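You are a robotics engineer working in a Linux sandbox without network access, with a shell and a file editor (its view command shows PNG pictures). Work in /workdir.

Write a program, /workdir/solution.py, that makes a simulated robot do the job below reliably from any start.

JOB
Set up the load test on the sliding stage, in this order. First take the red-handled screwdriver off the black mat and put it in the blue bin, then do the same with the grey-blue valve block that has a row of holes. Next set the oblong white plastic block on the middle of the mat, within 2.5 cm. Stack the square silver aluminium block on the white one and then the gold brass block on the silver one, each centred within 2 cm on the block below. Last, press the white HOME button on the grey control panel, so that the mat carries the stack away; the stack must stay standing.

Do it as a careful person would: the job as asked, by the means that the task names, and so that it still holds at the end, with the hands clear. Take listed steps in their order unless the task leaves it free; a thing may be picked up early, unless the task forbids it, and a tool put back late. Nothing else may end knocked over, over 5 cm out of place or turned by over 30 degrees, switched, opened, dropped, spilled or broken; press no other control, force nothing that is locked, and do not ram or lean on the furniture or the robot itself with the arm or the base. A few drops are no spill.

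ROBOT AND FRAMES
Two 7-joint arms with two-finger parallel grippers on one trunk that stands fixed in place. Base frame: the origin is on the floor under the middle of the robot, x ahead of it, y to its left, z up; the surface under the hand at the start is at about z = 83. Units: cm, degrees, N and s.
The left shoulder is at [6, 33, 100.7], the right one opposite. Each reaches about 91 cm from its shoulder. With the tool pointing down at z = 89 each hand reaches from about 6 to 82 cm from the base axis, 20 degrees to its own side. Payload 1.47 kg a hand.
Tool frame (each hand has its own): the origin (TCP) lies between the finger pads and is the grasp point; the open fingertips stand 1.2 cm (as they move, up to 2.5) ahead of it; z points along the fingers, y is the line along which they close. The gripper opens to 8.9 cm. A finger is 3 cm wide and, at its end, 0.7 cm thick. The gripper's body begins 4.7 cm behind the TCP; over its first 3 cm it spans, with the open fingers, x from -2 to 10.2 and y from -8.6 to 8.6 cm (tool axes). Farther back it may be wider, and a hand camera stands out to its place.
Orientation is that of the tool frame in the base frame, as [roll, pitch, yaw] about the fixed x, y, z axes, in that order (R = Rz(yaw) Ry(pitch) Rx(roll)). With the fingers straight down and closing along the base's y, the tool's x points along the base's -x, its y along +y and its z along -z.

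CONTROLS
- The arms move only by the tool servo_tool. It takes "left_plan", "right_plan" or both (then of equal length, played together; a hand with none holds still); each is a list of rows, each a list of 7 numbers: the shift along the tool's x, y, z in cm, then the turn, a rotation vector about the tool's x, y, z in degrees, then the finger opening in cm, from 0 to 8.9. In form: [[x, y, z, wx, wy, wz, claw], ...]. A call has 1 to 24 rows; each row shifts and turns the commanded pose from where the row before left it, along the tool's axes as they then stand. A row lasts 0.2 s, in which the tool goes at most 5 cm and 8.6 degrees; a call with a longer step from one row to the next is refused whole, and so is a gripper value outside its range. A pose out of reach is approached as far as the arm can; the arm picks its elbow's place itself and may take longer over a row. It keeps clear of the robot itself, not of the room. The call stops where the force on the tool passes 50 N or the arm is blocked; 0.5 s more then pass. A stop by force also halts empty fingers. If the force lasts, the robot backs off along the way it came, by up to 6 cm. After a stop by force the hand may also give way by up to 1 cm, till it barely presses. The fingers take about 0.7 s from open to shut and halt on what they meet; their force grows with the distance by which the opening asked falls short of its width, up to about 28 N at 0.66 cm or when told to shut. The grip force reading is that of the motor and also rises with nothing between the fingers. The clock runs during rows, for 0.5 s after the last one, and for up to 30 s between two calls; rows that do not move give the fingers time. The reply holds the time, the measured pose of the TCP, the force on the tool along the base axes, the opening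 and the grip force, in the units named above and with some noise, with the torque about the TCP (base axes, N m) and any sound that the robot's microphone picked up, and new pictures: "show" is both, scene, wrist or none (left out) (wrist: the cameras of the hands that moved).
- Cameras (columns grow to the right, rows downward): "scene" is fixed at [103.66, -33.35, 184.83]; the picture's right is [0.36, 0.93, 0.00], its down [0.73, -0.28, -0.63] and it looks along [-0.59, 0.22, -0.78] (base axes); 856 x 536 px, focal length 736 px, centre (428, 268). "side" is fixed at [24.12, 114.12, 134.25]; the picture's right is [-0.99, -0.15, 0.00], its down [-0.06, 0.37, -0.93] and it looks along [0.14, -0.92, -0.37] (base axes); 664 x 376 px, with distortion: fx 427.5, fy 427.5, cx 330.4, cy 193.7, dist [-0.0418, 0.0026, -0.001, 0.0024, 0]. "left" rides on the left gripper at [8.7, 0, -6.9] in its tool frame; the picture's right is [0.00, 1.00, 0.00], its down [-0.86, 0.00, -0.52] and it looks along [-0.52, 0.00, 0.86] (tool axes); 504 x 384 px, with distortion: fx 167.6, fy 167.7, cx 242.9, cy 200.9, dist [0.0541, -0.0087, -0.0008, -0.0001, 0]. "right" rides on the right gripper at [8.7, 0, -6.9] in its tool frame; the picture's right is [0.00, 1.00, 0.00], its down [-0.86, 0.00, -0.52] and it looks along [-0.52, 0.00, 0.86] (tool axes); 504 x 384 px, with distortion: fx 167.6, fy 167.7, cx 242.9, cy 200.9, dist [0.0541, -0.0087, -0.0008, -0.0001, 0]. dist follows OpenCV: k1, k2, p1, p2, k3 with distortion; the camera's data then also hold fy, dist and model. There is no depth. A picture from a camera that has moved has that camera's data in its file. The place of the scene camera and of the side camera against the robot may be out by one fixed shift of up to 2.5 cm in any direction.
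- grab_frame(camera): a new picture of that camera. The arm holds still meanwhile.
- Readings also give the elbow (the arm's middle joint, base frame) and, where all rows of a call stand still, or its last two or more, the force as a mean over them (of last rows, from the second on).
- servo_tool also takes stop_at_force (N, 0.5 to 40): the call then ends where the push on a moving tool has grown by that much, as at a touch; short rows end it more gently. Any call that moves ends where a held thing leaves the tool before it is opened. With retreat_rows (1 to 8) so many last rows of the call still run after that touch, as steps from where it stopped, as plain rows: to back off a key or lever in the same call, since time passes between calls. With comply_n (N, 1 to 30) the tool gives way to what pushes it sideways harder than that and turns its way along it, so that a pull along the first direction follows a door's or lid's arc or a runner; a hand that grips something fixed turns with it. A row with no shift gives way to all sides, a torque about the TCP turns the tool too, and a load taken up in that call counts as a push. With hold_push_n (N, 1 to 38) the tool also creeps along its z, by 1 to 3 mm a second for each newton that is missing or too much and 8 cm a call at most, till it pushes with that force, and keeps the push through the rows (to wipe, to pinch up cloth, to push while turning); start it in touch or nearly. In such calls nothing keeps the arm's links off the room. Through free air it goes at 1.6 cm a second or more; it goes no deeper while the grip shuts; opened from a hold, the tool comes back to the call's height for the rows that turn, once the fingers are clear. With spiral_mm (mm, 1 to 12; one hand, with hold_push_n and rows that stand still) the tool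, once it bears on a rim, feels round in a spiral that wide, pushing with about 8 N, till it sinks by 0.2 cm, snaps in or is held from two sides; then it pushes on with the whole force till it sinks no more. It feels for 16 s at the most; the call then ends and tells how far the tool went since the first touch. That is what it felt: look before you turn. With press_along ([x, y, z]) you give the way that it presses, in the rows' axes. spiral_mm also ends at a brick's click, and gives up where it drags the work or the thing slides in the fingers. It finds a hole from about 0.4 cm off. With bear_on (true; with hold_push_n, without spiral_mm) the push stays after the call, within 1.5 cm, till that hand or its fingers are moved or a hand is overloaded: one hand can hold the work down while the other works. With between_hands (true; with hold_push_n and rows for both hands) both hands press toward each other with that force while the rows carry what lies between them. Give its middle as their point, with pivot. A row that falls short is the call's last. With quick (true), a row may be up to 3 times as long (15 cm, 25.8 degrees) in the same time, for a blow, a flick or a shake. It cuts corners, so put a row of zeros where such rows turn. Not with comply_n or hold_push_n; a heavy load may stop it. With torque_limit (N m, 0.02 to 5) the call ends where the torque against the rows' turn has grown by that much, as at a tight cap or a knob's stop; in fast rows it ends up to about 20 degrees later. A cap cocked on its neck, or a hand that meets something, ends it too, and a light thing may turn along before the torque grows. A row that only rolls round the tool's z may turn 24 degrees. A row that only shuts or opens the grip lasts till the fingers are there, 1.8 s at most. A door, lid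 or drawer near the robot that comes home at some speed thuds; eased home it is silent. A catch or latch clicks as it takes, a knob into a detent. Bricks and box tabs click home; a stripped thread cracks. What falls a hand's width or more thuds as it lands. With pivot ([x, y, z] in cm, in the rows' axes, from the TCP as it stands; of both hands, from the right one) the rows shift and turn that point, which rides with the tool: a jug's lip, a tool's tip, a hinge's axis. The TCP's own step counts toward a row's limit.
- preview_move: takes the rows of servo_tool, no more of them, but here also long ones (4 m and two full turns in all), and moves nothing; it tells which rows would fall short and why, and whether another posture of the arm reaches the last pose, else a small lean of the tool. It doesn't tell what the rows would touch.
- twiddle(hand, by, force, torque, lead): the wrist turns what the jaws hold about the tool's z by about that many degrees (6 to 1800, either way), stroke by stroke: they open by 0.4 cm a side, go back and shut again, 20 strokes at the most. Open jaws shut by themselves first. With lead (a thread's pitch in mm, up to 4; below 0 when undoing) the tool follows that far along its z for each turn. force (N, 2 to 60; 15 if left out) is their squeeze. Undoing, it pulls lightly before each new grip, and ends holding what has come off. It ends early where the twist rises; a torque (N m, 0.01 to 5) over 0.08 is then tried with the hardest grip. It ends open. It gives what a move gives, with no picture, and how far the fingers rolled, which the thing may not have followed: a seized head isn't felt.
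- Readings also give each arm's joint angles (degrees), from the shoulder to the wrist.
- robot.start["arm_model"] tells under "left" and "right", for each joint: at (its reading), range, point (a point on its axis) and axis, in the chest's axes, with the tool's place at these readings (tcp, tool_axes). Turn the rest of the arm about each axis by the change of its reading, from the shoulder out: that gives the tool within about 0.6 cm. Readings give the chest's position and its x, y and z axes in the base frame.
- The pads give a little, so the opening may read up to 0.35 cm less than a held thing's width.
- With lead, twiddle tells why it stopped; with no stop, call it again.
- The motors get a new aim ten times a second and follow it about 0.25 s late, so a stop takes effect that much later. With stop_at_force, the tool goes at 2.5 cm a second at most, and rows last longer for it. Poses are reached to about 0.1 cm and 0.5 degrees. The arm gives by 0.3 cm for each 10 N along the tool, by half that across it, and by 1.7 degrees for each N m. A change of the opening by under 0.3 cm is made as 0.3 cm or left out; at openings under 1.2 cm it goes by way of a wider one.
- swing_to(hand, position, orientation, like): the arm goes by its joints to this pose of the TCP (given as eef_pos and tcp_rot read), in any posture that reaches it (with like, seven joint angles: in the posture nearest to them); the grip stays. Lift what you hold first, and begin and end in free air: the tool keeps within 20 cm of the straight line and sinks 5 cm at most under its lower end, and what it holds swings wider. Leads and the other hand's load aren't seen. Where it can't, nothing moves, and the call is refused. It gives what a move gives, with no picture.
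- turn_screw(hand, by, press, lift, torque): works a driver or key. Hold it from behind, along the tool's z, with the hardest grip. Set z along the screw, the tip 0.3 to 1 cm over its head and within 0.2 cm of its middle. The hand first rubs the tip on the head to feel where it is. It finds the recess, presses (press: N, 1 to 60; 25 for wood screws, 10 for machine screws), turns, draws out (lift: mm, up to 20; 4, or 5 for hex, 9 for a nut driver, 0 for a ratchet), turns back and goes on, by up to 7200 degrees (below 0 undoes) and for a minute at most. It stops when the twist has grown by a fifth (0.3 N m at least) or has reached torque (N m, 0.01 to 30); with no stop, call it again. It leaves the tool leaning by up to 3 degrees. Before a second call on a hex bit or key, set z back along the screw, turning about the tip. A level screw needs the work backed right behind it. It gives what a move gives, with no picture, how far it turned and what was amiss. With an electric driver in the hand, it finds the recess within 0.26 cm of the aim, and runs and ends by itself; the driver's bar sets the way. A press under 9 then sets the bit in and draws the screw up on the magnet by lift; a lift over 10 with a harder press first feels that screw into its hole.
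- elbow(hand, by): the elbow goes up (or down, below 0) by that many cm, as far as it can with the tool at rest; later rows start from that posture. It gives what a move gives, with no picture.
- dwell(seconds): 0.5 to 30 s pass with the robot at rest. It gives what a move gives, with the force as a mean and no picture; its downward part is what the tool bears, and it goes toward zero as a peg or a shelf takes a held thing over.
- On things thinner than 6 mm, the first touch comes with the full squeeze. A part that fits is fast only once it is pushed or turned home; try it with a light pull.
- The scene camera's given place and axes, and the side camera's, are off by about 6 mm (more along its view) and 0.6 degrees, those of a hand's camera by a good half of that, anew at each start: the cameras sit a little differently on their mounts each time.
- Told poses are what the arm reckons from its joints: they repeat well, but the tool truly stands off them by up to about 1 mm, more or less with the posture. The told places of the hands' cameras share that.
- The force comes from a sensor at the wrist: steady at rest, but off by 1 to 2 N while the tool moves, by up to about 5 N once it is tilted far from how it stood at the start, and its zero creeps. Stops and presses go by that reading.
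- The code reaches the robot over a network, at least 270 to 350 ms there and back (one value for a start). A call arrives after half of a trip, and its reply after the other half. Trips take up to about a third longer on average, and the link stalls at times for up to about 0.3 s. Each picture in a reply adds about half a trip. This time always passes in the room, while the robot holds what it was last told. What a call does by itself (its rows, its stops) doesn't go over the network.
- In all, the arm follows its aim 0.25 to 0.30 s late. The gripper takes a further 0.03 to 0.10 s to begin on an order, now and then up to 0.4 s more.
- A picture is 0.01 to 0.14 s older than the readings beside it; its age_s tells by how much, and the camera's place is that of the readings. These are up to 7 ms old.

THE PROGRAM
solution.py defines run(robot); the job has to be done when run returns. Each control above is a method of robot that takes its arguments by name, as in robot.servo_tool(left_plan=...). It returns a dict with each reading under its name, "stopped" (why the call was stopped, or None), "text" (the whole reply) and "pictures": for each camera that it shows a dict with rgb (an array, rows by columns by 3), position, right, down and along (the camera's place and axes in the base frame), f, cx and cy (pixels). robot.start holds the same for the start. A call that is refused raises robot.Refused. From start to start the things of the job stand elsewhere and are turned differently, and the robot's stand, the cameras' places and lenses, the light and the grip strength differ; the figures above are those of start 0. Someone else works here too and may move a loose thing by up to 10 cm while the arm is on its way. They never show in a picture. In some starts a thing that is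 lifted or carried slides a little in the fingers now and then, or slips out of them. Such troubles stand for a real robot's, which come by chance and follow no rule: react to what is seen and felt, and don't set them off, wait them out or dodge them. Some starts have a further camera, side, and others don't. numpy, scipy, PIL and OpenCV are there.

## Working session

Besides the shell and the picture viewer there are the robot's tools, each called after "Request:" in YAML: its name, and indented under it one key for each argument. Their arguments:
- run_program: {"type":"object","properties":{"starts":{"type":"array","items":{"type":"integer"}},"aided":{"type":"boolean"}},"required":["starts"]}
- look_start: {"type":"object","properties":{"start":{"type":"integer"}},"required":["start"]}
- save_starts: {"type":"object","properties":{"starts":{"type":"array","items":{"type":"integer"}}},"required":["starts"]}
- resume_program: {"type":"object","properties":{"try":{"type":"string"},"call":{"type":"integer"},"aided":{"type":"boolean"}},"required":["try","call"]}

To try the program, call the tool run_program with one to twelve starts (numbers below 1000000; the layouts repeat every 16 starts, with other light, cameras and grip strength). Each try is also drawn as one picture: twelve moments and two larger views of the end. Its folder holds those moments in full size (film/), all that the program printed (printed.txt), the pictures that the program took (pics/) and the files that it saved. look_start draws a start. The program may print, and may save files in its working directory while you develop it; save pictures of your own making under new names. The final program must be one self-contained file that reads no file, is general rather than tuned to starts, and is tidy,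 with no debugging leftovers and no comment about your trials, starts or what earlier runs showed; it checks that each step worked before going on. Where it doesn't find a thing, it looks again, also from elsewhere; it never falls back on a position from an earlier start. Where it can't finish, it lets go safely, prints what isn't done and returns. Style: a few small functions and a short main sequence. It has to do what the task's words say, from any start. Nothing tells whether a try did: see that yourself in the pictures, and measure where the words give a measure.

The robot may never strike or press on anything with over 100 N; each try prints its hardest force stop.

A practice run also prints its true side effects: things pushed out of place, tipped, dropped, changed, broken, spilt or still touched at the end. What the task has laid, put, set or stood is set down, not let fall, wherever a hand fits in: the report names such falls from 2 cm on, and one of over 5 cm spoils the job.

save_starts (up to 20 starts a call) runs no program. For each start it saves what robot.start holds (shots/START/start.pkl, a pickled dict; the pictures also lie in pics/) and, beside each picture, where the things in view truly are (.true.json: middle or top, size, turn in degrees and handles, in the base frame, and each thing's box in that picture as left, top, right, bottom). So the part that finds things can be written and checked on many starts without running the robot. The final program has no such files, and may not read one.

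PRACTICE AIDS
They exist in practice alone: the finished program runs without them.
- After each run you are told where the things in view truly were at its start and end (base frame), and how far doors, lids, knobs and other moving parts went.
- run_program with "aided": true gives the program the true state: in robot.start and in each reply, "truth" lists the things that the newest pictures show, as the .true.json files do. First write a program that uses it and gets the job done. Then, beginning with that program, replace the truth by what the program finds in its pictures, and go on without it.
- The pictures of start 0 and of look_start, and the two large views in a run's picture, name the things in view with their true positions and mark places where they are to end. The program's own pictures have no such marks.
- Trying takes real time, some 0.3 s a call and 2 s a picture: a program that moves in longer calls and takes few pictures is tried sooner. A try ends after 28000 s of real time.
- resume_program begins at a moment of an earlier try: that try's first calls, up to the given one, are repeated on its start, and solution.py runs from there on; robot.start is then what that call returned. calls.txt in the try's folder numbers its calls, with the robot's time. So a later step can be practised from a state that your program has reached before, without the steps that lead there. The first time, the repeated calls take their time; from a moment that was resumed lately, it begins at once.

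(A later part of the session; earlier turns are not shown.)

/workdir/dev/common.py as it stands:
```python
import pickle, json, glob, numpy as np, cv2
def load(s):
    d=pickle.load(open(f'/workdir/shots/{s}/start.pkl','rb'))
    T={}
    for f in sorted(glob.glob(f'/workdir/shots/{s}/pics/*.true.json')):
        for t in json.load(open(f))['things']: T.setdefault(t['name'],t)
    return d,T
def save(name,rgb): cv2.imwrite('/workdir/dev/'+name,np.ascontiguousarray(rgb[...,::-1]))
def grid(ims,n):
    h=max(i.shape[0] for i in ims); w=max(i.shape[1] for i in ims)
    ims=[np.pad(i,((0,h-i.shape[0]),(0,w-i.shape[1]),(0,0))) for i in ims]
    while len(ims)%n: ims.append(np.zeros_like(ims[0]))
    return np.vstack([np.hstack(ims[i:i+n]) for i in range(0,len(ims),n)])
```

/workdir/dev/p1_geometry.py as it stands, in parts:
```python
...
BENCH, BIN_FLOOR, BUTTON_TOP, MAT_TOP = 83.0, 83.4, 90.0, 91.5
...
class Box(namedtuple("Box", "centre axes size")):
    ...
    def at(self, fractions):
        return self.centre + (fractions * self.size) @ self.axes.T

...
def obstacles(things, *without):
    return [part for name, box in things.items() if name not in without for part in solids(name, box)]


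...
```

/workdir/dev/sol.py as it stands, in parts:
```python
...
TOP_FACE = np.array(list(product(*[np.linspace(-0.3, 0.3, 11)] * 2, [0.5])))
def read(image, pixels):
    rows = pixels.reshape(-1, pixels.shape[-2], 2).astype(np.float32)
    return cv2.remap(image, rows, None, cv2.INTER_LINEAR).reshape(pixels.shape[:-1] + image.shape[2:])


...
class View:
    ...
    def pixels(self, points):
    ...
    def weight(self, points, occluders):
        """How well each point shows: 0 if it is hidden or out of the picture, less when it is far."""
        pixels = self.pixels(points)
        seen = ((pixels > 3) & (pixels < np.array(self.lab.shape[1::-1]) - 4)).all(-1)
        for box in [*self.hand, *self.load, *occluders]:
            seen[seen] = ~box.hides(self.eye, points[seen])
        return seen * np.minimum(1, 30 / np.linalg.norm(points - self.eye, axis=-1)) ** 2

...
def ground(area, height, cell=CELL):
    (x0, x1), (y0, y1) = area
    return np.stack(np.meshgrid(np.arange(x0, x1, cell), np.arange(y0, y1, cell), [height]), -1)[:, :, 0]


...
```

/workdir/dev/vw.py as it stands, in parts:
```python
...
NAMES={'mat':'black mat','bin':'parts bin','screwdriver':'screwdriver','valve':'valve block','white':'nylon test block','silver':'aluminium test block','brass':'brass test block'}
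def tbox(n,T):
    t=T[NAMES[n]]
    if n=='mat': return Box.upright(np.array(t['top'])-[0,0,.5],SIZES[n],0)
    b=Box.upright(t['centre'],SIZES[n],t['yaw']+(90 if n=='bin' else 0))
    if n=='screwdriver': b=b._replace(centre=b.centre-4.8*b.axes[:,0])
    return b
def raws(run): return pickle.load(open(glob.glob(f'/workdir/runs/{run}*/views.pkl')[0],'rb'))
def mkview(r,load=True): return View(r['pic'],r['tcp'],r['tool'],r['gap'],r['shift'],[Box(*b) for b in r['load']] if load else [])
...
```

Request:
run_program:
  starts: [100,107,109,110,111,101]
  aided: true

```text
start 100: the program ran to its end; ended at 485 s after 143 calls; force stops 0; side effects: none; picture: runs/014_start100/film.png
truly, at the start (base frame, cm): screwdriver middle [66.5, 16.2, 92.6], turned -90.0 degrees; parts bin middle [43.4, 49.7, 86.7], turned -20.0 degrees; valve block middle [56.5, 18.2, 93.5], turned -90.0 degrees; nylon test block middle [22.9, -12.4, 85.0], turned -87.0 degrees; black mat top [64.5, 26.2, 91.5], turned -90.0 degrees; aluminium test block middle [31.5, -2.1, 85.0], turned -23.0 degrees; brass test block middle [29.3, 7.6, 84.7], turned -68.0 degrees; home button middle [27.0, -37.0, 89.6], slid to -0.0 (shut 0.0, open 0.4); teach button middle [32.0, -28.0, 89.6], slid to -0.0 (shut 0.0, open 0.4); jog left button middle [27.0, -28.0, 89.6], slid to -0.0 (shut 0.0, open 0.4); recall button middle [32.0, -32.5, 89.6], slid to -0.0 (shut 0.0, open 0.4); jog right button middle [27.0, -32.5, 89.6], slid to -0.0 (shut 0.0, open 0.4); reset button middle [32.0, -37.0, 89.6], slid to -0.0 (shut 0.0, open 0.4); 8 mm hex key middle [55.5, -6.0, 83.8], turned -88.0 degrees; hex key holder middle [58.4, -9.6, 84.2], turned -88.0 degrees; 7 mm hex key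 middle [56.0, -6.9, 83.8], turned -88.0 degrees
truly, at the end (base frame, cm): screwdriver middle [44.2, 48.8, 84.5], turned -82.0 degrees; parts bin middle [43.4, 49.7, 86.7], turned -20.0 degrees; valve block middle [41.1, 45.6, 85.4], turned -55.0 degrees; nylon test block middle [64.6, 74.5, 93.5], turned 90.0 degrees; black mat top [64.5, 74.2, 91.5], turned -90.0 degrees; aluminium test block middle [64.7, 74.3, 97.5], turned -89.0 degrees; brass test block middle [64.8, 73.9, 101.2], turned -89.0 degrees; home button middle [27.0, -37.0, 89.6], slid to -0.0 (shut 0.0, open 0.4); emergency stop middle [28.0, -48.0, 91.1], slid to 0.0 (shut 0.0, open 0.8); speed selector middle [32.2, -42.2, 90.1], turned to 0.0 degrees (shut 0.0, open 60.0); stage power switch middle [37.2, -48.0, 90.1], turned to 60.0 degrees (shut 0.0, open 60.0); cycle button middle [27.0, -41.5, 89.6], slid to -0.0 (shut 0.0, open 0.4); reset button middle [32.0, -37.0, 89.6], slid to -0.0 (shut 0.0, open 0.4); recall button middle [32.0, -32.5, 89.6], slid to -0.0 (shut 0.0, open 0.4); jog right button middle [27.0, -32.5, 89.6], slid to -0.0 (shut 0.0, open 0.4); teach button middle [32.0, -28.0, 89.6], slid to -0.0 (shut 0.0, open 0.4)
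truly, parts that move: home button slides from 0 (shut) to 4 (open) mm: -0 at the start, -0 to 3.3 on the way, -0 at the end; teach button slides from 0 (shut) to 4 (open) mm: -0 at the start, -0 to -0 on the way, -0 at the end; jog left button slides from 0 (shut) to 4 (open) mm: -0 at the start, -0 to -0 on the way, -0 at the end; recall button slides from 0 (shut) to 4 (open) mm: -0 at the start, -0 to -0 on the way, -0 at the end; jog right button slides from 0 (shut) to 4 (open) mm: -0 at the start, -0 to -0 on the way, -0 at the end; reset button slides from 0 (shut) to 4 (open) mm: -0 at the start, -0 to -0 on the way, -0 at the end; speed selector turns from 0 (shut) to 60 (open) degrees: 0 at the start, 0 to 0 on the way, 0 at the end; cycle button slides from 0 (shut) to 4 (open) mm: -0 at the start, -0 to -0 on the way, -0 at the end
Looking again: the white slipped out of the fingers

start 107: the program ran to its end; ended at 412 s after 123 calls; force stops 0; side effects: none; picture: runs/014_start107/film.png
truly, at the start (base frame, cm): screwdriver middle [71.5, 16.2, 92.6], turned -90.0 degrees; parts bin middle [37.6, 52.2, 86.7], turned -77.0 degrees; valve block middle [61.5, 18.2, 93.5], turned -90.0 degrees; nylon test block middle [51.7, -18.8, 85.0], turned -26.0 degrees; black mat top [69.5, 26.2, 91.5], turned -90.0 degrees; aluminium test block middle [42.2, 7.8, 85.0], turned -61.0 degrees; brass test block middle [56.1, 3.3, 84.7], turned 82.0 degrees; home button middle [32.0, -37.0, 89.6], slid to -0.0 (shut 0.0, open 0.4); teach button middle [37.0, -28.0, 89.6], slid to -0.0 (shut 0.0, open 0.4); jog left button middle [32.0, -28.0, 89.6], slid to -0.0 (shut 0.0, open 0.4); recall button middle [37.0, -32.5, 89.6], slid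 to -0.0 (shut 0.0, open 0.4); jog right button middle [32.0, -32.5, 89.6], slid to -0.0 (shut 0.0, open 0.4); reset button middle [37.0, -37.0, 89.6], slid to -0.0 (shut 0.0, open 0.4); speed selector middle [37.2, -42.2, 90.1], turned to 0.0 degrees (shut 0.0, open 60.0); cycle button middle [32.0, -41.5, 89.6], slid to -0.0 (shut 0.0, open 0.4)
truly, at the end (base frame, cm): screwdriver middle [38.3, 51.3, 84.5], turned -15.0 degrees; parts bin middle [37.6, 52.3, 86.7], turned -77.0 degrees; valve block middle [41.9, 55.1, 85.4], turned -31.0 degrees; nylon test block middle [69.6, 74.3, 93.5], turned -1.0 degrees; black mat top [69.5, 74.2, 91.5], turned -90.0 degrees; aluminium test block middle [69.7, 74.2, 97.5], turned -89.0 degrees; brass test block middle [69.9, 74.0, 101.2], turned 0.0 degrees; home button middle [32.0, -37.0, 89.6], slid to -0.0 (shut 0.0, open 0.4); emergency stop middle [33.0, -48.0, 91.1], slid to 0.0 (shut 0.0, open 0.8); cycle button middle [32.0, -41.5, 89.6], slid to -0.0 (shut 0.0, open 0.4); speed selector middle [37.2, -42.2, 90.1], turned to 0.0 degrees (shut 0.0, open 60.0); stage power switch middle [42.2, -48.0, 90.1], turned to 60.0 degrees (shut 0.0, open 60.0); reset button middle [37.0, -37.0, 89.6], slid to -0.0 (shut 0.0, open 0.4); jog right button middle [32.0, -32.5, 89.6], slid to -0.0 (shut 0.0, open 0.4); recall button middle [37.0, -32.5, 89.6], slid to -0.0 (shut 0.0, open 0.4); stage control panel plug middle [41.8, -69.0, 93.0], turned -90.0 degrees
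truly, parts that move: home button slides from 0 (shut) to 4 (open) mm: -0 at the start, -0 to 3.3 on the way, -0 at the end; teach button slides from 0 (shut) to 4 (open) mm: -0 at the start, -0 to -0 on the way, -0 at the end; jog left button slides from 0 (shut) to 4 (open) mm: -0 at the start, -0 to -0 on the way, -0 at the end; recall button slides from 0 (shut) to 4 (open) mm: -0 at the start, -0 to -0 on the way, -0 at the end; jog right button slides from 0 (shut) to 4 (open) mm: -0 at the start, -0 to -0 on the way, -0 at the end; reset button slides from 0 (shut) to 4 (open) mm: -0 at the start, -0 to -0 on the way, -0 at the end; speed selector turns from 0 (shut) to 60 (open) degrees: 0 at the start, 0 to 0 on the way, 0 at the end; cycle button slides from 0 (shut) to 4 (open) mm: -0 at the start, -0 to -0 on the way, -0 at the end

start 109: the program ran to its end; ended at 424 s after 125 calls; force stops 0; side effects: none; picture: runs/014_start109/film.png
truly, at the start (base frame, cm): screwdriver middle [66.5, 21.2, 92.6], turned -90.0 degrees; parts bin middle [30.0, 47.2, 86.7], turned -37.0 degrees; valve block middle [56.5, 23.2, 93.5], turned -90.0 degrees; nylon test block middle [30.9, -15.2, 85.0], turned -90.0 degrees; black mat top [64.5, 31.2, 91.5], turned -90.0 degrees; aluminium test block middle [37.7, 2.6, 85.0], turned 64.0 degrees; brass test block middle [65.8, 9.6, 84.7], turned -72.0 degrees; home button middle [27.0, -32.0, 89.6], slid to -0.0 (shut 0.0, open 0.4); teach button middle [32.0, -23.0, 89.6], slid to -0.0 (shut 0.0, open 0.4); jog left button middle [27.0, -23.0, 89.6], slid to -0.0 (shut 0.0, open 0.4); recall button middle [32.0, -27.5, 89.6], slid to -0.0 (shut 0.0, open 0.4); jog right button middle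 [27.0, -27.5, 89.6], slid to -0.0 (shut 0.0, open 0.4); reset button middle [32.0, -32.0, 89.6], slid to -0.0 (shut 0.0, open 0.4); speed selector middle [32.2, -37.2, 90.1], turned to 0.0 degrees (shut 0.0, open 60.0); linear stage middle [64.8, 61.4, 86.7], turned -90.0 degrees; hex key holder middle [58.4, -4.6, 84.2], turned -88.0 degrees
truly, at the end (base frame, cm): screwdriver middle [30.6, 45.8, 84.5], turned -101.0 degrees; parts bin middle [30.0, 47.2, 86.7], turned -37.0 degrees; valve block middle [26.4, 44.9, 85.4], turned -110.0 degrees; nylon test block middle [64.6, 79.1, 93.5], turned -90.0 degrees; black mat top [64.5, 79.2, 91.5], turned -90.0 degrees; aluminium test block middle [64.6, 78.8, 97.5], turned 91.0 degrees; brass test block middle [64.6, 78.5, 101.2], turned -91.0 degrees; home button middle [27.0, -32.0, 89.6], slid to -0.0 (shut 0.0, open 0.4); emergency stop middle [28.0, -43.0, 91.1], slid to 0.0 (shut 0.0, open 0.8); stage power switch middle [37.2, -43.0, 90.1], turned to 60.0 degrees (shut 0.0, open 60.0); speed selector middle [32.2, -37.2, 90.1], turned to 0.0 degrees (shut 0.0, open 60.0); stage control panel plug middle [36.7, -64.0, 93.0], turned -90.0 degrees; cycle button middle [27.0, -36.5, 89.6], slid to -0.0 (shut 0.0, open 0.4); reset button middle [32.0, -32.0, 89.6], slid to -0.0 (shut 0.0, open 0.4); stage control panel cord middle [32.1, -57.8, 84.4]; recall button middle [32.0, -27.5, 89.6], slid to -0.0 (shut 0.0, open 0.4)
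truly, parts that move: home button slides from 0 (shut) to 4 (open) mm: -0 at the start, -0 to 3.3 on the way, -0 at the end; teach button slides from 0 (shut) to 4 (open) mm: -0 at the start, -0 to -0 on the way, -0 at the end; jog left button slides from 0 (shut) to 4 (open) mm: -0 at the start, -0 to -0 on the way, -0 at the end; recall button slides from 0 (shut) to 4 (open) mm: -0 at the start, -0 to -0 on the way, -0 at the end; jog right button slides from 0 (shut) to 4 (open) mm: -0 at the start, -0 to -0 on the way, -0 at the end; reset button slides from 0 (shut) to 4 (open) mm: -0 at the start, -0 to -0 on the way, -0 at the end; speed selector turns from 0 (shut) to 60 (open) degrees: 0 at the start, 0 to 0 on the way, 0 at the end; stage power switch turns from 0 (shut) to 60 (open) degrees: 60 at the start, 60 to 60 on the way, 60 at the end

start 110: the program ran to its end; ended at 266 s after 51 calls; force stops 0; side effects: none; picture: runs/014_start110/film.png
truly, at the start (base frame, cm): screwdriver middle [66.5, 16.2, 92.6], turned -90.0 degrees; parts bin middle [29.5, 44.5, 86.7], turned -178.0 degrees; valve block middle [56.5, 18.2, 93.5], turned -90.0 degrees; nylon test block middle [43.8, -14.8, 85.0], turned 2.0 degrees; black mat top [64.5, 26.2, 91.5], turned -90.0 degrees; aluminium test block middle [31.0, 21.0, 85.0], turned -124.0 degrees; brass test block middle [53.7, 1.2, 84.7], turned -127.0 degrees; home button middle [27.0, -37.0, 89.6], slid to -0.0 (shut 0.0, open 0.4); teach button middle [32.0, -28.0, 89.6], slid to -0.0 (shut 0.0, open 0.4); jog left button middle [27.0, -28.0, 89.6], slid to -0.0 (shut 0.0, open 0.4); recall button middle [32.0, -32.5, 89.6], slid to -0.0 (shut 0.0, open 0.4); jog right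 button middle [27.0, -32.5, 89.6], slid to -0.0 (shut 0.0, open 0.4); reset button middle [32.0, -37.0, 89.6], slid to -0.0 (shut 0.0, open 0.4)
truly, at the end (base frame, cm): screwdriver middle [66.5, 16.2, 92.6], turned -90.0 degrees; parts bin middle [29.5, 44.5, 86.7], turned -178.0 degrees; valve block middle [56.5, 18.2, 93.5], turned -90.0 degrees; nylon test block middle [43.8, -14.8, 85.0], turned 2.0 degrees; black mat top [64.5, 26.2, 91.5], turned -90.0 degrees; aluminium test block middle [31.0, 21.0, 85.0], turned -124.0 degrees; brass test block middle [53.7, 1.2, 84.7], turned -127.0 degrees; home button middle [27.0, -37.0, 89.6], slid to -0.0 (shut 0.0, open 0.4); emergency stop middle [28.0, -48.0, 91.1], slid to 0.0 (shut 0.0, open 0.8); speed selector middle [32.2, -42.2, 90.1], turned to 0.0 degrees (shut 0.0, open 60.0); stage power switch middle [37.2, -48.0, 90.1], turned to 60.0 degrees (shut 0.0, open 60.0); cycle button middle [27.0, -41.5, 89.6], slid to -0.0 (shut 0.0, open 0.4); reset button middle [32.0, -37.0, 89.6], slid to -0.0 (shut 0.0, open 0.4); recall button middle [32.0, -32.5, 89.6], slid to -0.0 (shut 0.0, open 0.4); jog right button middle [27.0, -32.5, 89.6], slid to -0.0 (shut 0.0, open 0.4); stage control panel plug middle [36.8, -69.0, 93.0], turned -90.0 degrees
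truly, parts that move: home button slides from 0 (shut) to 4 (open) mm: -0 at the start, -0 to -0 on the way, -0 at the end; teach button slides from 0 (shut) to 4 (open) mm: -0 at the start, -0 to -0 on the way, -0 at the end; jog left button slides from 0 (shut) to 4 (open) mm: -0 at the start, -0 to -0 on the way, -0 at the end; recall button slides from 0 (shut) to 4 (open) mm: -0 at the start, -0 to -0 on the way, -0 at the end; jog right button slides from 0 (shut) to 4 (open) mm: -0 at the start, -0 to -0 on the way, -0 at the end; reset button slides from 0 (shut) to 4 (open) mm: -0 at the start, -0 to -0 on the way, -0 at the end; speed selector turns from 0 (shut) to 60 (open) degrees: 0 at the start, 0 to 0 on the way, 0 at the end; cycle button slides from 0 (shut) to 4 (open) mm: -0 at the start, -0 to -0 on the way, -0 at the end
Not done (the valve and the silver could not be found): the screwdriver is not in its place, the valve is not in its place, the white is not in its place, the silver is not in its place, the brass is not in its place, the stack has not been sent away standing

start 111: the program ran to its end; ended at 439 s after 127 calls; force stops 0; side effects: none; picture: runs/014_start111/film.png
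truly, at the start (base frame, cm): screwdriver middle [66.5, 16.2, 92.6], turned -90.0 degrees; parts bin middle [30.8, 44.1, 86.7], turned 24.0 degrees; valve block middle [56.5, 18.2, 93.5], turned -90.0 degrees; nylon test block middle [31.6, 1.0, 85.0], turned -64.0 degrees; black mat top [64.5, 26.2, 91.5], turned -90.0 degrees; aluminium test block middle [48.2, 12.3, 85.0], turned 108.0 degrees; brass test block middle [41.9, -0.6, 84.7], turned 34.0 degrees; home button middle [27.0, -37.0, 89.6], slid to -0.0 (shut 0.0, open 0.4); teach button middle [32.0, -28.0, 89.6], slid to -0.0 (shut 0.0, open 0.4); jog left button middle [27.0, -28.0, 89.6], slid to -0.0 (shut 0.0, open 0.4); recall button middle [32.0, -32.5, 89.6], slid to -0.0 (shut 0.0, open 0.4); jog right button middle [27.0, -32.5, 89.6], slid to -0.0 (shut 0.0, open 0.4); reset button middle [32.0, -37.0, 89.6], slid to -0.0 (shut 0.0, open 0.4); speed selector middle [32.2, -42.2, 90.1], turned to 0.0 degrees (shut 0.0, open 60.0)
truly, at the end (base frame, cm): screwdriver middle [29.6, 43.2, 84.5], turned -90.0 degrees; parts bin middle [30.8, 44.1, 86.7], turned 24.0 degrees; valve block middle [34.1, 40.2, 85.4], turned -90.0 degrees; nylon test block middle [64.8, 74.5, 93.5], turned -91.0 degrees; black mat top [64.5, 74.2, 91.5], turned -90.0 degrees; aluminium test block middle [64.9, 75.1, 97.5], turned 179.0 degrees; brass test block middle [65.2, 75.1, 101.2], turned -1.0 degrees; home button middle [27.0, -37.0, 89.6], slid to -0.0 (shut 0.0, open 0.4); emergency stop middle [28.0, -48.0, 91.1], slid to 0.0 (shut 0.0, open 0.8); speed selector middle [32.2, -42.2, 90.1], turned to 0.0 degrees (shut 0.0, open 60.0); stage power switch middle [37.2, -48.0, 90.1], turned to 60.0 degrees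 (shut 0.0, open 60.0); cycle button middle [27.0, -41.5, 89.6], slid to -0.0 (shut 0.0, open 0.4); reset button middle [32.0, -37.0, 89.6], slid to -0.0 (shut 0.0, open 0.4); recall button middle [32.0, -32.5, 89.6], slid to -0.0 (shut 0.0, open 0.4); jog right button middle [27.0, -32.5, 89.6], slid to -0.0 (shut 0.0, open 0.4); stage control panel plug middle [36.8, -69.0, 93.0], turned -90.0 degrees
truly, parts that move: home button slides from 0 (shut) to 4 (open) mm: -0 at the start, -0 to 3.3 on the way, -0 at the end; teach button slides from 0 (shut) to 4 (open) mm: -0 at the start, -0 to -0 on the way, -0 at the end; jog left button slides from 0 (shut) to 4 (open) mm: -0 at the start, -0 to -0 on the way, -0 at the end; recall button slides from 0 (shut) to 4 (open) mm: -0 at the start, -0 to -0 on the way, -0 at the end; jog right button slides from 0 (shut) to 4 (open) mm: -0 at the start, -0 to -0 on the way, -0 at the end; reset button slides from 0 (shut) to 4 (open) mm: -0 at the start, -0 to -0 on the way, -0 at the end; speed selector turns from 0 (shut) to 60 (open) degrees: 0 at the start, 0 to 0 on the way, 0 at the end; cycle button slides from 0 (shut) to 4 (open) mm: -0 at the start, -0 to -0 on the way, -0 at the end

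start 101: the program ran to its end; ended at 458 s after 133 calls; force stops 0; side effects: none; picture: runs/014_start101/film.png
truly, at the start (base frame, cm): screwdriver middle [66.5, 11.2, 92.6], turned -90.0 degrees; parts bin middle [48.6, 39.1, 86.7], turned 1.0 degrees; valve block middle [56.5, 13.2, 93.5], turned -90.0 degrees; nylon test block middle [30.4, -4.4, 85.0], turned 143.0 degrees; black mat top [64.5, 21.2, 91.5], turned -90.0 degrees; aluminium test block middle [34.0, 15.2, 85.0], turned -7.0 degrees; brass test block middle [47.5, 3.1, 84.7], turned 89.0 degrees; home button middle [27.0, -42.0, 89.6], slid to -0.0 (shut 0.0, open 0.4); teach button middle [32.0, -33.0, 89.6], slid to -0.0 (shut 0.0, open 0.4); jog left button middle [27.0, -33.0, 89.6], slid to -0.0 (shut 0.0, open 0.4); recall button middle [32.0, -37.5, 89.6], slid to -0.0 (shut 0.0, open 0.4); jog right button middle [27.0, -37.5, 89.6], slid to -0.0 (shut 0.0, open 0.4); 8 mm hex key middle [55.5, -11.0, 83.8], turned -88.0 degrees; 7 mm hex key middle [56.0, -11.9, 83.8], turned -88.0 degrees; hex key holder middle [58.4, -14.6, 84.2], turned -88.0 degrees; 4 mm hex key middle [58.9, -11.4, 84.8], turned -88.0 degrees
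truly, at the end (base frame, cm): screwdriver middle [49.4, 38.9, 84.5], turned -59.0 degrees; parts bin middle [48.4, 39.0, 86.7], turned 1.0 degrees; valve block middle [45.9, 37.9, 85.4], turned -46.0 degrees; nylon test block middle [64.6, 68.7, 93.5], turned 89.0 degrees; aluminium test block middle [64.7, 68.9, 97.5], turned 179.0 degrees; brass test block middle [65.1, 68.7, 101.2], turned 90.0 degrees; home button middle [27.0, -42.0, 89.6], slid to -0.0 (shut 0.0, open 0.4); emergency stop middle [28.0, -53.0, 91.1], slid to 0.0 (shut 0.0, open 0.8); speed selector middle [32.2, -47.2, 90.1], turned to 0.0 degrees (shut 0.0, open 60.0); cycle button middle [27.0, -46.5, 89.6], slid to -0.0 (shut 0.0, open 0.4); reset button middle [32.0, -42.0, 89.6], slid to -0.0 (shut 0.0, open 0.4); stage power switch middle [37.2, -53.0, 90.1], turned to 60.0 degrees (shut 0.0, open 60.0); recall button middle [32.0, -37.5, 89.6], slid to -0.0 (shut 0.0, open 0.4); jog right button middle [27.0, -37.5, 89.6], slid to -0.0 (shut 0.0, open 0.4); teach button middle [32.0, -33.0, 89.6], slid to -0.0 (shut 0.0, open 0.4); jog left button middle [27.0, -33.0, 89.6], slid to -0.0 (shut 0.0, open 0.4)
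truly, parts that move: home button slides from 0 (shut) to 4 (open) mm: -0 at the start, -0 to 3.2 on the way, -0 at the end; teach button slides from 0 (shut) to 4 (open) mm: -0 at the start, -0 to -0 on the way, -0 at the end; jog left button slides from 0 (shut) to 4 (open) mm: -0 at the start, -0 to -0 on the way, -0 at the end; recall button slides from 0 (shut) to 4 (open) mm: -0 at the start, -0 to -0 on the way, -0 at the end; jog right button slides from 0 (shut) to 4 (open) mm: -0 at the start, -0 to -0 on the way, -0 at the end; reset button slides from 0 (shut) to 4 (open) mm: -0 at the start, -0 to -0 on the way, -0 at the end; speed selector turns from 0 (shut) to 60 (open) degrees: 0 at the start, 0 to 0 on the way, 0 at the end; cycle button slides from 0 (shut) to 4 (open) mm: -0 at the start, -0 to -0 on the way, -0 at the end
Looking again: the white is not where it was
```

```bash
cd /workdir/runs/; cut -c1-170 014_start110/log.txt | head -60; grep -B3 -A6 -m1 "plan_grip left white" 014_start101/log.txt | cut -c1-170; grep "see white" 014_start101/log.txt | cut -c1-150; cd ../dev; python vw.py 014_start110 3 4 6 8 9 10
```

```text
[11]   view 0 right [ 39. -21. 114. -40.   3.] [  24.  -24.   -1.  112.   -3.   91. -118.] el 130.0
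[16]   view 1 right [ 34. -42. 112. -89.   4.] [  4. -38. -11. 124. -11.  92. -97.] el 127.0
[19]   view 2 right [ 31. -50. 116. -89.   2.] [   2.  -35.  -21.  114.  -14.   98. -109.] el 128.0
[19] camera_shift [0.   0.23 0.13] (0s)
[25]   view 3 left [ 41.   6. 112. 156. -21.] [  6. -27.  27. 122.  10.  62.   5.] el 129.0
[30]   view 4 left [ 40. -13. 110.  48.   1.] [ 31.  26.  35.  65. -16.  94. -70.] el 125.0
[34]   view 5 left [ 36.   7. 110.  24.   1.] [  10.  -19.   26.  112.    7.   84. -122.] el 130.0
[39]   view 6 left [ 41.  30. 114. 114.   0.] [-14. -24.  15. 111.   6.  92. -66.] el 130.0
[43]   view 7 left [ 41.  42. 114.  64.  -1.] [ -10.  -20.   -4.  108.   -0.   92. -130.] el 130.0
[43] camera_shift [ 0.01 -0.09 -0.63] (0s)
[43] find_panel [ 26.75 -37.    90.  ] 0 (2s)
[43]   see mat n=8 1.13 [0.12 0.08 0.  ] 0 | 0.63 [ 0.12 -2.47  0.  ] -0
[43]   see bin n=8 1.09 [-0.13 -0.2   0.05] 0 | 0.39 [ 3.43 -0.07  0.05] 1
[64]   view 8 left [ 40.  49. 100. 234.  -1.] [-41. -20.  15. 132.   5.  67.  25.] el 130.0
[75]   view 9 left [37. 20. 97. 47. 33.] [  6. -34.  33. 149. -18.  57. -88.] el 128.0
[83]   view 10 left [ 59.  11. 118. 138. -19.] [ -5.   9.  28.  78.   2.  76. -20.] el 129.0
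[83]   see mat n=11 1.12 [0.16 0.25 0.  ] -0 | 0.75 [ 0.1  -2.35  0.  ] -1
[83]   see bin n=11 1.09 [-0.14 -0.08  0.05] 0
[83]   see screwdriver n=11 0.80 [-0.71  0.35  0.  ] 1 | 0.02 [ 22.06 -66.09  -8.5 ] -165
[83]   see valve n=11 0.04 [  1.1  -27.57  -8.5 ] 4 | 0.01 [ -4.89 -27.77  -8.5 ] 89
[83]   see white n=11 0.93 [ 0.08 -0.08  0.  ] 0 | 0.40 [-13.44  35.58   0.  ] -36
[83]   see silver n=11 0.15 [26.66 -1.38  8.5 ] 35 | 0.11 [29.39 -3.    8.5 ] 34
[83]   see brass n=11 0.96 [-0.06 -0.01  0.05] 0 | 0.23 [ 12.75 -44.66   0.05] 37
[83]   see valve n=11 0.04 [  1.1  -27.57  -8.5 ] 4 | 0.01 [ -4.89 -27.77  -8.5 ] 89
[83]   see silver n=11 0.16 [26.66 -1.41  8.5 ] 34 | 0.11 [29.4  -2.99  8.5 ] 34
[119]   view 11 left [ 24. -18.  97.  -0.  -2.] [ 22.  24.  57.  98. -19.  70. -96.] el 126.0
[129]   view 12 left [ 49.  41. 116. 111.  -7.] [-31.  -7.  15.  93.   9.  93. -85.] el 130.0
[137]   view 13 left [41. 15. 96. 22. 34.] [  -5.  -33.   41.  151.  -11.   37. -114.] el 127.0
[137]   see mat n=14 1.15 [0.16 0.17 0.  ] -0 | 0.47 [-4.22  0.19  0.  ] -0
[137]   see bin n=14 1.09 [-0.19 -0.09  0.05] 0
[137]   see screwdriver n=14 0.76 [-0.67  0.33  0.  ] 0 | 0.00 [ -4.11 -14.85  -8.5 ] 90
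[137]   see white n=14 1.15 [ 0.03 -0.03  0.  ] 0 | 0.21 [13.14  5.35  0.  ] 89
[137]   see brass n=14 1.02 [ 0.01 -0.01  0.05] 0 | 0.04 [-2.49 -5.46  0.05] 37
[137]   see valve n=14 0.02 [  2.47 -27.61  -8.5 ] 1 | 0.01 [ -4.75 -27.93  -8.5 ] -90
[137]   see silver n=14 0.24 [ 43.66 -52.37   0.  ] -4 | 0.22 [26.67 -1.42  8.5 ] 35
[137]   see valve n=14 0.02 [  2.47 -27.61  -8.5 ] 1 | 0.01 [ -4.74 -27.93  -8.5 ] 90
[137]   see silver n=14 0.24 [ 43.66 -52.37   0.  ] -4 | 0.22 [26.66 -1.43  8.5 ] 34
[170]   view 14 left [39. 19. 96. 30. 27.] [  -1.  -36.   34.  152.   -5.   45. -116.] el 127.0
[176]   view 15 left [40. 19. 97. 30. 32.] [  -3.  -38.   38.  153.   -8.   43. -113.] el 126.0
[181]   view 16 left [39. 20. 96. 37. 32.] [  -6.  -39.   40.  152.   -7.   46. -109.] el 126.0
[181]   see mat n=17 1.10 [0.18 0.21 0.  ] 0 | 0.55 [-4.17  0.23  0.  ] -0
[181]   see bin n=17 1.04 [-0.27 -0.08  0.05] -0
[181]   see screwdriver n=17 0.71 [0.43 0.56 0.  ] -2 | 0.00 [  0.61 -13.93  -8.5 ] 98
[181]   see white n=17 1.15 [ 0.03 -0.03  0.  ] 0 | 0.20 [13.09  5.37  0.  ] 87
[181]   see brass n=17 1.07 [ 0.09 -0.02  0.05] 1 | 0.06 [-2.5  -3.17  0.05] -1
[181]   see valve n=17 0.02 [  2.47 -27.61  -8.5 ] 1 | 0.01 [ -4.74 -27.93  -8.5 ] 90
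[181]   see silver n=17 0.27 [29.37 -3.01  8.5 ] 34 | 0.24 [26.67 -1.48  8.5 ] 34
[181]   see valve n=17 0.02 [  2.47 -27.61  -8.5 ] 1 | 0.01 [ -4.74 -27.93  -8.5 ] 90
[181]   see silver n=17 0.27 [29.38 -3.01  8.5 ] 34 | 0.24 [26.68 -1.47  8.5 ] 34
[214]   view 17 left [39. 19. 96. 33. 29.] [  -3.  -38.   37.  152.   -5.   47. -113.] el 126.0
[220]   view 18 left [41. 20. 96. 30. 32.] [  -5.  -37.   37.  153.   -9.   41. -114.] el 127.0
[225]   view 19 left [39. 20. 96. 32. 30.] [  -3.  -39.   34.  154.   -7.   44. -115.] el 126.0
[225]   see mat n=20 1.09 [0.21 0.24 0.  ] 0 | 0.60 [-4.2   0.26  0.  ] -0
[225]   see bin n=20 1.02 [-0.32 -0.13  0.05] -0
[225]   see screwdriver n=20 0.65 [0.45 0.61 0.  ] -1 | 0.00 [  0.03 -13.93  -8.5 ] 97
[225]   see white n=20 1.15 [ 0.03 -0.03  0.  ] 0 | 0.20 [13.09  5.37  0.  ] 87
[225]   see brass n=20 1.09 [ 0.12 -0.04  0.05] 1 | 0.06 [-2.45 -3.18  0.05] -1
[225]   see valve n=20 0.02 [  2.47 -27.61  -8.5 ] 1 | 0.01 [ -4.74 -27.93  -8.5 ] 90
[225]   see silver n=20 0.26 [26.7  -1.53  8.5 ] 34 | 0.25 [29.37 -3.1   8.5 ] 33
[225]   see valve n=20 0.02 [  2.47 -27.61  -8.5 ] 1 | 0.01 [ -4.74 -27.93  -8.5 ] 90
[229]   see valve n=1 1.05 [-0.13 -0.25  0.  ] -1 | 0.19 [ 2.13 -2.71 -0.4 ] -9
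[235]   view 19 left [ 32.   2.  98. 163.   9.] [-16. -14.  58. 121.  16.  75.  18.] el 130.0
[235]   see white n=1 1.13 [ 0.03 -0.01  0.  ] -1 | 0.16 [ -8.49 -12.63   0.  ] 33
[235] plan_grip left white 0.07 [-0.09  0.07  1.11] [142.52  -1.37] back [-0.53  0.4   6.15] open 6.8 (5s)
[235] plan_grip left white 0.07 [-0.04  0.03  1.12] [143.17   0.33] back [ 0.73 -0.55  6.67] open 7.0 (5s)
[248]   view 20 left [ 31.  -5.  93. 143.   0.] [-16.  -1.  73. 124.   1.  56.  19.] el 130.0
[248]   see white n=1 1.19 [ 0.05 -0.1   0.  ] -1 | 0.05 [ 8.83 -0.75  0.  ] 38
[256] take white gap 4.0 F 27.7 (5s)
[256] plan_set_down white 1.35 rest [64.55 20.86 94.67 89.38  0.4 ] low [0.   0.   1.31 0.   0.  ] (0s)
[264]   view 21 left [64. 21. 99. 90.  0.] [-28.  37.  58.  79. -31.  81. -61.] el 122.0
[83]   see white n=11 1.04 [-0.11 -0.08  0.  ] -1 | 0.38 [ 4.12 19.09  0.  ] 29
[235]   see white n=1 1.13 [ 0.03 -0.01  0.  ] -1 | 0.16 [ -8.49 -12.63   0.  ] 33
[248]   see white n=1 1.19 [ 0.05 -0.1   0.  ] -1 | 0.05 [ 8.83 -0.75  0.  ] 38
[276]   see white n=1 1.20 [-0.04 -0.24  0.  ] 0 | 0.22 [-1.04 12.58  0.  ] 90
[307]   see white n=1 0.07 [-15.1 -15.3  -8.5] 83 | 0.07 [-12.1 -15.3  -8.5] 83
[330]   see white n=3 1.34 [ 0.   -0.13  0.  ] 1 | 0.21 [-18.79  18.09  -8.5 ] 44
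[346]   see white n=1 0.92 [ 0.05 -0.07  0.  ] 1 | 0.09 [-0.03  3.06  0.  ] 4
```

View /workdir/dev/z.png

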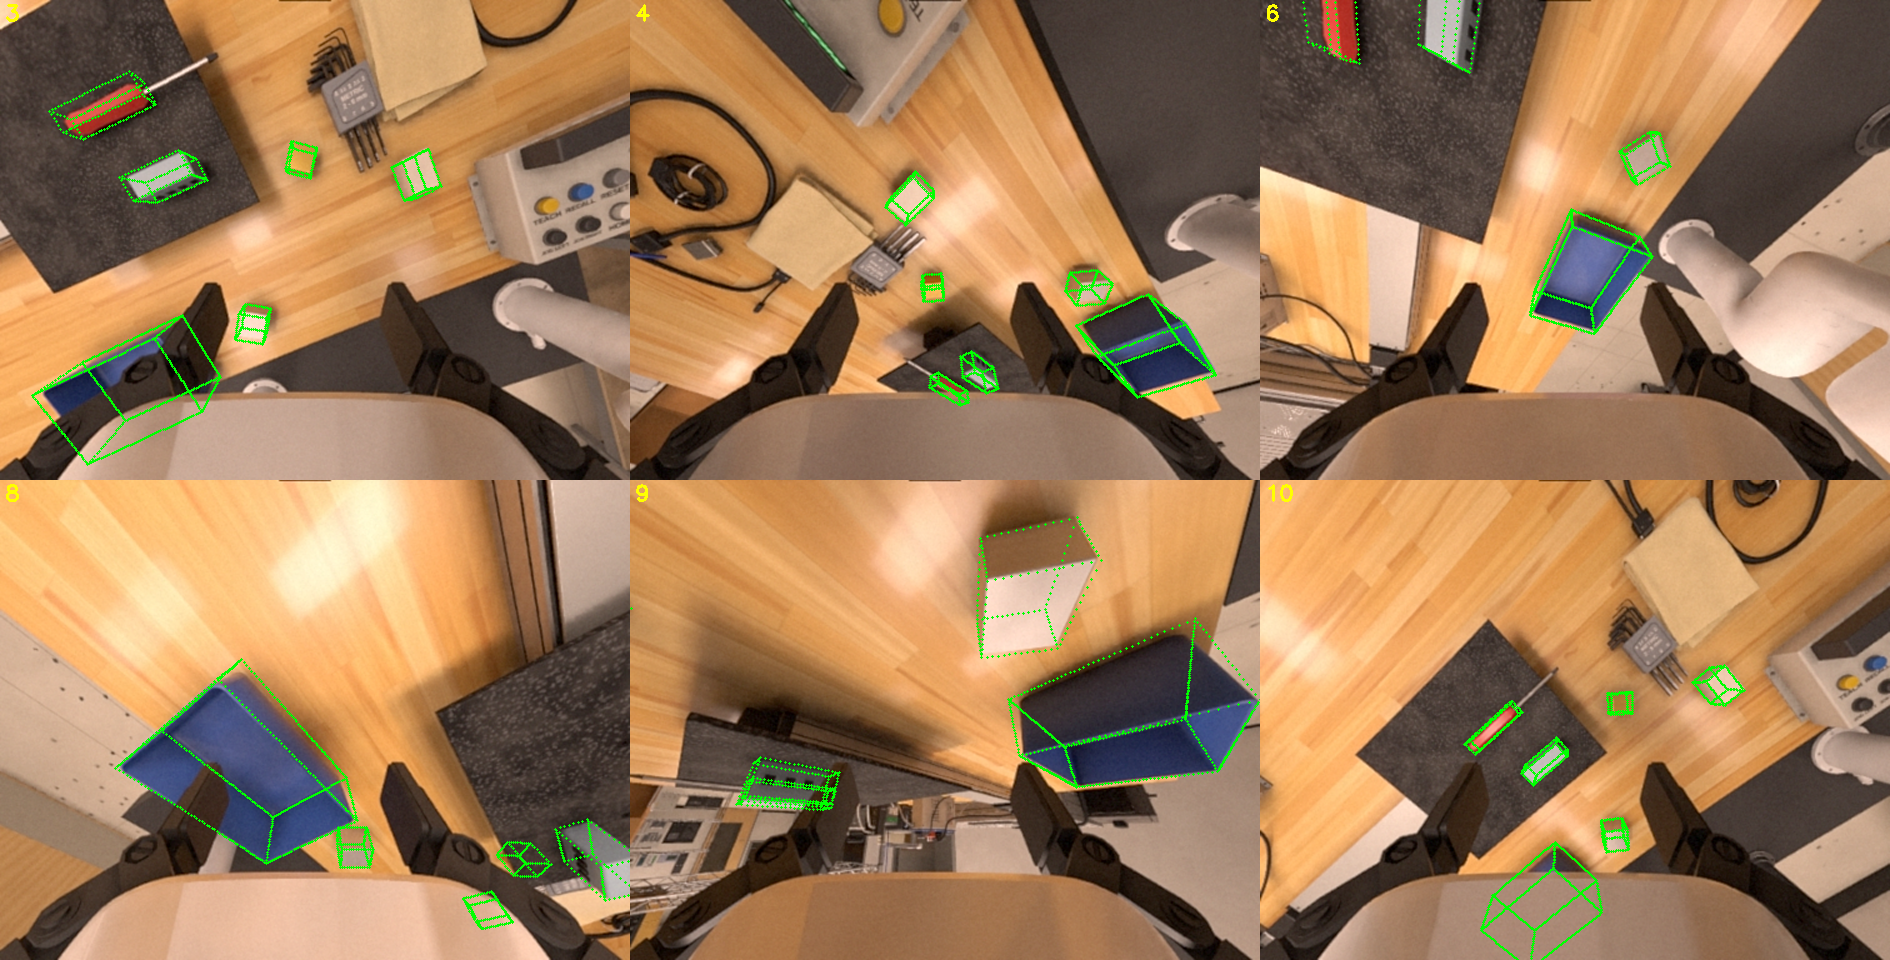

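```bash
cd /workdir/dev && cat > wb.py <<'E'
from vw import *
import os
rows=[]
for d in sorted(glob.glob('/workdir/runs/01[0134]_*'))+sorted(glob.glob('/workdir/runs/00[89]_*')):
    run=os.path.basename(d); R=raws(run)
    for side in ('right','left'):
        rs=[r for r in R[:11] if r['side']==side]; V=[mkview(r) for r in rs]; T=R[10]['truth']
        th={n:tbox(n,T) for n in NAMES if NAMES[n] in T}
        def col(pts,*wo):
            out=[]
            for v in V:
                w=v.weight(pts,obstacles(th,*wo))>0.2
                if w.sum()>20: out.append(np.median(read(v.picture['rgb'],v.pixels(pts))[w].astype(float)+.5,axis=0))
            if not out: return np.full(4,np.nan)
            o=np.array(out); q=np.log(o[:,[0,2]]/o[:,[1]]); return np.r_[np.median(q,0),np.median(o[:,1]),q[:,1].std()]
        w=col(ground(((25,50),(-25,25)),BENCH,1).reshape(-1,3)); m=col(th['mat'].at(TOP_FACE*(1.4,1.4,1)),'mat')
        c={n:col(th[n].at(TOP_FACE),n) if n in th else np.full(4,np.nan) for n in ('valve','silver','white','brass')}
        print(run[-8:].rjust(8),side[0],'wood',w,'mat',m[:3],*([f'{n} {c[n][:3]}' for n in ('valve','silver','white')] if side=='left' else []))
E
python wb.py 2>&1 | grep -v Warn | cut -c1-200 | sed 's/  */ /g' | awk '$2=="l" || NR%6==1'
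```

```text
_start19 r wood [ 0.15 -0.26 153. 0.2 ] mat [nan nan nan]
_start19 l wood [ 0.27 -0.52 146. 0.07] mat [ 0.04 -0.04 45.5 ] valve [ -0.11 0.06 173.5 ] silver [ 0.07 -0.08 13.5 ] white [ 0.04 -0.09 205.5 ]
_start21 l wood [ 0.29 -0.6 132. 0.06] mat [ 0.06 -0.07 43.5 ] valve [ -0.09 0.04 168.5 ] silver [ 0.05 -0.07 180.5 ] white [ 0.07 -0.13 161.5 ]
_start28 l wood [ 0.2 -0.44 187. 0.08] mat [-0.01 0.02 59.5 ] valve [ -0.16 0.08 223.5 ] silver [ -0.02 0. 165.5 ] white [ -0.01 -0.05 223. ]
0_start7 r wood [ 0.18 -0.3 203. 0.16] mat [nan nan nan]
0_start7 l wood [ 0.23 -0.56 179.25 0.08] mat [ 0.01 -0.05 60. ] valve [ -0.15 0.04 220.5 ] silver [ -0.01 -0.05 117. ] white [ 0. -0.1 227.5]
_start23 l wood [ 0.25 -0.51 149. 0.06] mat [ 0.02 -0.02 46.5 ] valve [ -0.12 0.07 175.5 ] silver [ 0.02 -0.02 103. ] white [ 0.03 -0.08 185. ]
_start35 l wood [ 0.27 -0.53 135. 0.08] mat [ 0.05 -0.02 40.75] valve [ -0.11 0.07 166. ] silver [ 0.08 -0.08 12.5 ] white [ 0.04 -0.09 189.5 ]
1_start8 r wood [ 0.17 -0.29 178. 0.17] mat [nan nan nan]
1_start8 l wood [ 0.27 -0.54 154.25 0.29] mat [ 0.05 -0.07 52.5 ] valve [ -0.1 0.04 194. ] silver [ 0.03 -0.06 217.5 ] white [ 0.05 -0.12 201.5 ]
1_start9 l wood [ 0.23 -0.45 184.5 0.08] mat [ 0.03 -0.03 59.5 ] valve [ -0.12 0.05 216.5 ] silver [ 0.02 -0.05 198. ] white [ 0.03 -0.11 210.5 ]
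start100 l wood [ 0.29 -0.62 158.5 0.09] mat [ 0.08 -0.1 53. ] valve [ -0.08 0.01 195.5 ] silver [ 0.05 -0.1 184.5 ] white [ 0.07 -0.15 197.5 ]
start102 r wood [ 0.15 -0.26 169. 0.19] mat [nan nan nan]
start102 l wood [ 0.31 -0.55 155. 0.06] mat [ 0.1 -0.05 50.75] valve [ -0.07 0.05 193.5 ] silver [ 0.07 -0.04 194.5 ] white [ 0.09 -0.1 184.5 ]
start104 l wood [ 0.26 -0.51 137. 0.31] mat [ 0.03 -0.05 44.5 ] valve [ -0.11 0.06 161.5 ] silver [ 0.01 -0.04 166.5 ] white [ 0.03 -0.11 179.5 ]
start106 l wood [ 0.29 -0.54 154.5 0.06] mat [ 0.09 -0.08 49.5 ] valve [ -0.08 0.03 194.5 ] silver [ 0.06 -0.07 184. ] white [ 0.07 -0.13 218.5 ]
_start97 r wood [ 0.05 -0.19 212. 0.14] mat [nan nan nan]
_start97 l wood [ 0.2 -0.44 180.75 0.08] mat [ 0. 0.01 63.5 ] valve [ -0.14 0.07 220. ] silver [ -0.01 -0.01 206.5 ] white [ 0. -0.02 249.5 ]
_start99 l wood [ 0.25 -0.49 174. 0.06] mat [ 0.08 -0.04 58.25] valve [ -0.09 0.05 215.5 ] silver [ 0.23 0. 15.5 ] white [ 0.03 -0.07 230. ]
start100 l wood [ 0.29 -0.6 159.25 0.08] mat [ 0.08 -0.1 51.5 ] valve [ -0.08 0.01 194.5 ] silver [ 0.05 -0.1 169. ] white [ 0.06 -0.15 201.5 ]
start101 r wood [ 0.21 -0.45 167. 0.02] mat [ 0.03 -0.06 46. ]
start101 l wood [ 0.27 -0.59 138.25 0.05] mat [ 0.04 -0.07 44. ] valve [ -0.12 0.04 172.5 ] silver [ 0.02 -0.05 169.5 ] white [ 0.03 -0.12 154.5 ]
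start107 l wood [ 0.23 -0.49 164. 0.07] mat [ 0.03 -0.02 53.5 ] valve [ -0.13 0.07 202.5 ] silver [ -0.01 -0.01 243.5 ] white [ 0.01 -0.08 210.5 ]
start109 l wood [ 0.33 -0.59 135.5 0.09] mat [ 0.13 -0.1 42. ] valve [ -0.03 0.01 166.5 ] silver [ 0.1 -0.09 158.5 ] white [ 0.12 -0.15 175.5 ]
start110 r wood [ 0.17 -0.24 163.5 0.17] mat [nan nan nan]
start110 l wood [ 0.42 -0.62 146. 0.06] mat [ 0.24 -0.14 46.5 ] valve [ 0.06 -0.02 177. ] silver [ 0.19 -0.12 169.5 ] white [ 0.2 -0.17 194.5 ]
start111 l wood [ 0.28 -0.55 165.5 0.05] mat [ 0.07 -0.06 56. ] valve [ -0.09 0.04 202.5 ] silver [ 0.05 -0.06 184.5 ] white [ 0.06 -0.12 208.5 ]
8_start0 l wood [ 0.24 -0.5 164.75 0.07] mat [ 0.06 -0.01 52. ] valve [ -0.11 0.06 203.5 ] silver [ 0.02 -0.02 203.5 ] white [ -0. -0.04 220.5 ]
8_start3 r wood [ 0.15 -0.3 191.5 0.15] mat [nan nan nan]
8_start3 l wood [ 0.31 -0.57 169.5 0.08] mat [ 0.11 -0.08 52.5 ] valve [ -0.07 0.02 202.5 ] silver [ 0.09 -0.16 20.5 ] white [ 0.07 -0.13 233.5 ]
_start12 l wood [ 0.22 -0.49 168. 0.07] mat [ 0. -0.02 54.5 ] valve [ -0.15 0.07 214.5 ] silver [ -0.01 -0.03 173.5 ] white [ 0. -0.08 218.5 ]
9_start2 l wood [ 0.26 -0.56 135.5 0.07] mat [ 0.04 -0.09 40.5 ] valve [ -0.12 0.03 158.5 ] silver [ 0.02 -0.08 129.5 ] white [ 0.03 -0.13 196.5 ]
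9_start3 r wood [ 0.15 -0.29 191. 0.14] mat [nan nan nan]
9_start3 l wood [ 0.3 -0.56 170. 0.09] mat [ 0.1 -0.09 52.5 ] valve [ -0.07 0.02 203.5 ] silver [ 0.16 -0.14 22.5 ] white [ 0.07 -0.13 233.5 ]
9_start5 l wood [ 0.28 -0.58 187. 0.07] mat [ 0.08 -0.08 62.5 ] valve [ -0.09 0.02 220.5 ] silver [ 0.03 -0.06 248. ] white [ 0.07 -0.14 218.5 ]
```

```bash
cd /workdir/runs/; grep -B4 -A3 "see white n=1 0.07" 014_start101/log.txt | cut -c1-170; cd ../dev; python vw.py 014_start101 25 28 29
```

```text
[301] take silver gap 4.99 F 28.1 (5s)
[301] plan_set_down silver 1.29 rest [64.56 20.57 98.58 89.61  0.5 ] low [0.   0.   1.32 0.   0.  ] (0s)
[307]   view 25 left [ 65.  21. 103.  90.   1.] [-21.  33.  50.  72. -25.  86. -64.] el 123.0
[307] check_grip [-0.01  0.13 -0.28] held [-0.11  0.01  1.36] err [ 0.01  0.03 -0.23] -0 (0s)
[307]   see white n=1 0.07 [-15.1 -15.3  -8.5] 83 | 0.07 [-12.1 -15.3  -8.5] 83
[315]   view 26 left [ 59.  21. 109.  87.  20.] [-11.  26.  47.  72. -36. 100. -62.] el 126.0
[323]   view 27 left [ 61.  22. 105. 177.  -2.] [-19.  18.  37.  85. -11.  79.  15.] el 127.0
[330]   view 28 left [ 39.  30. 106. 230. -11.] [-28. -40.  29. 134.  10.  75.  44.] el 126.0
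```

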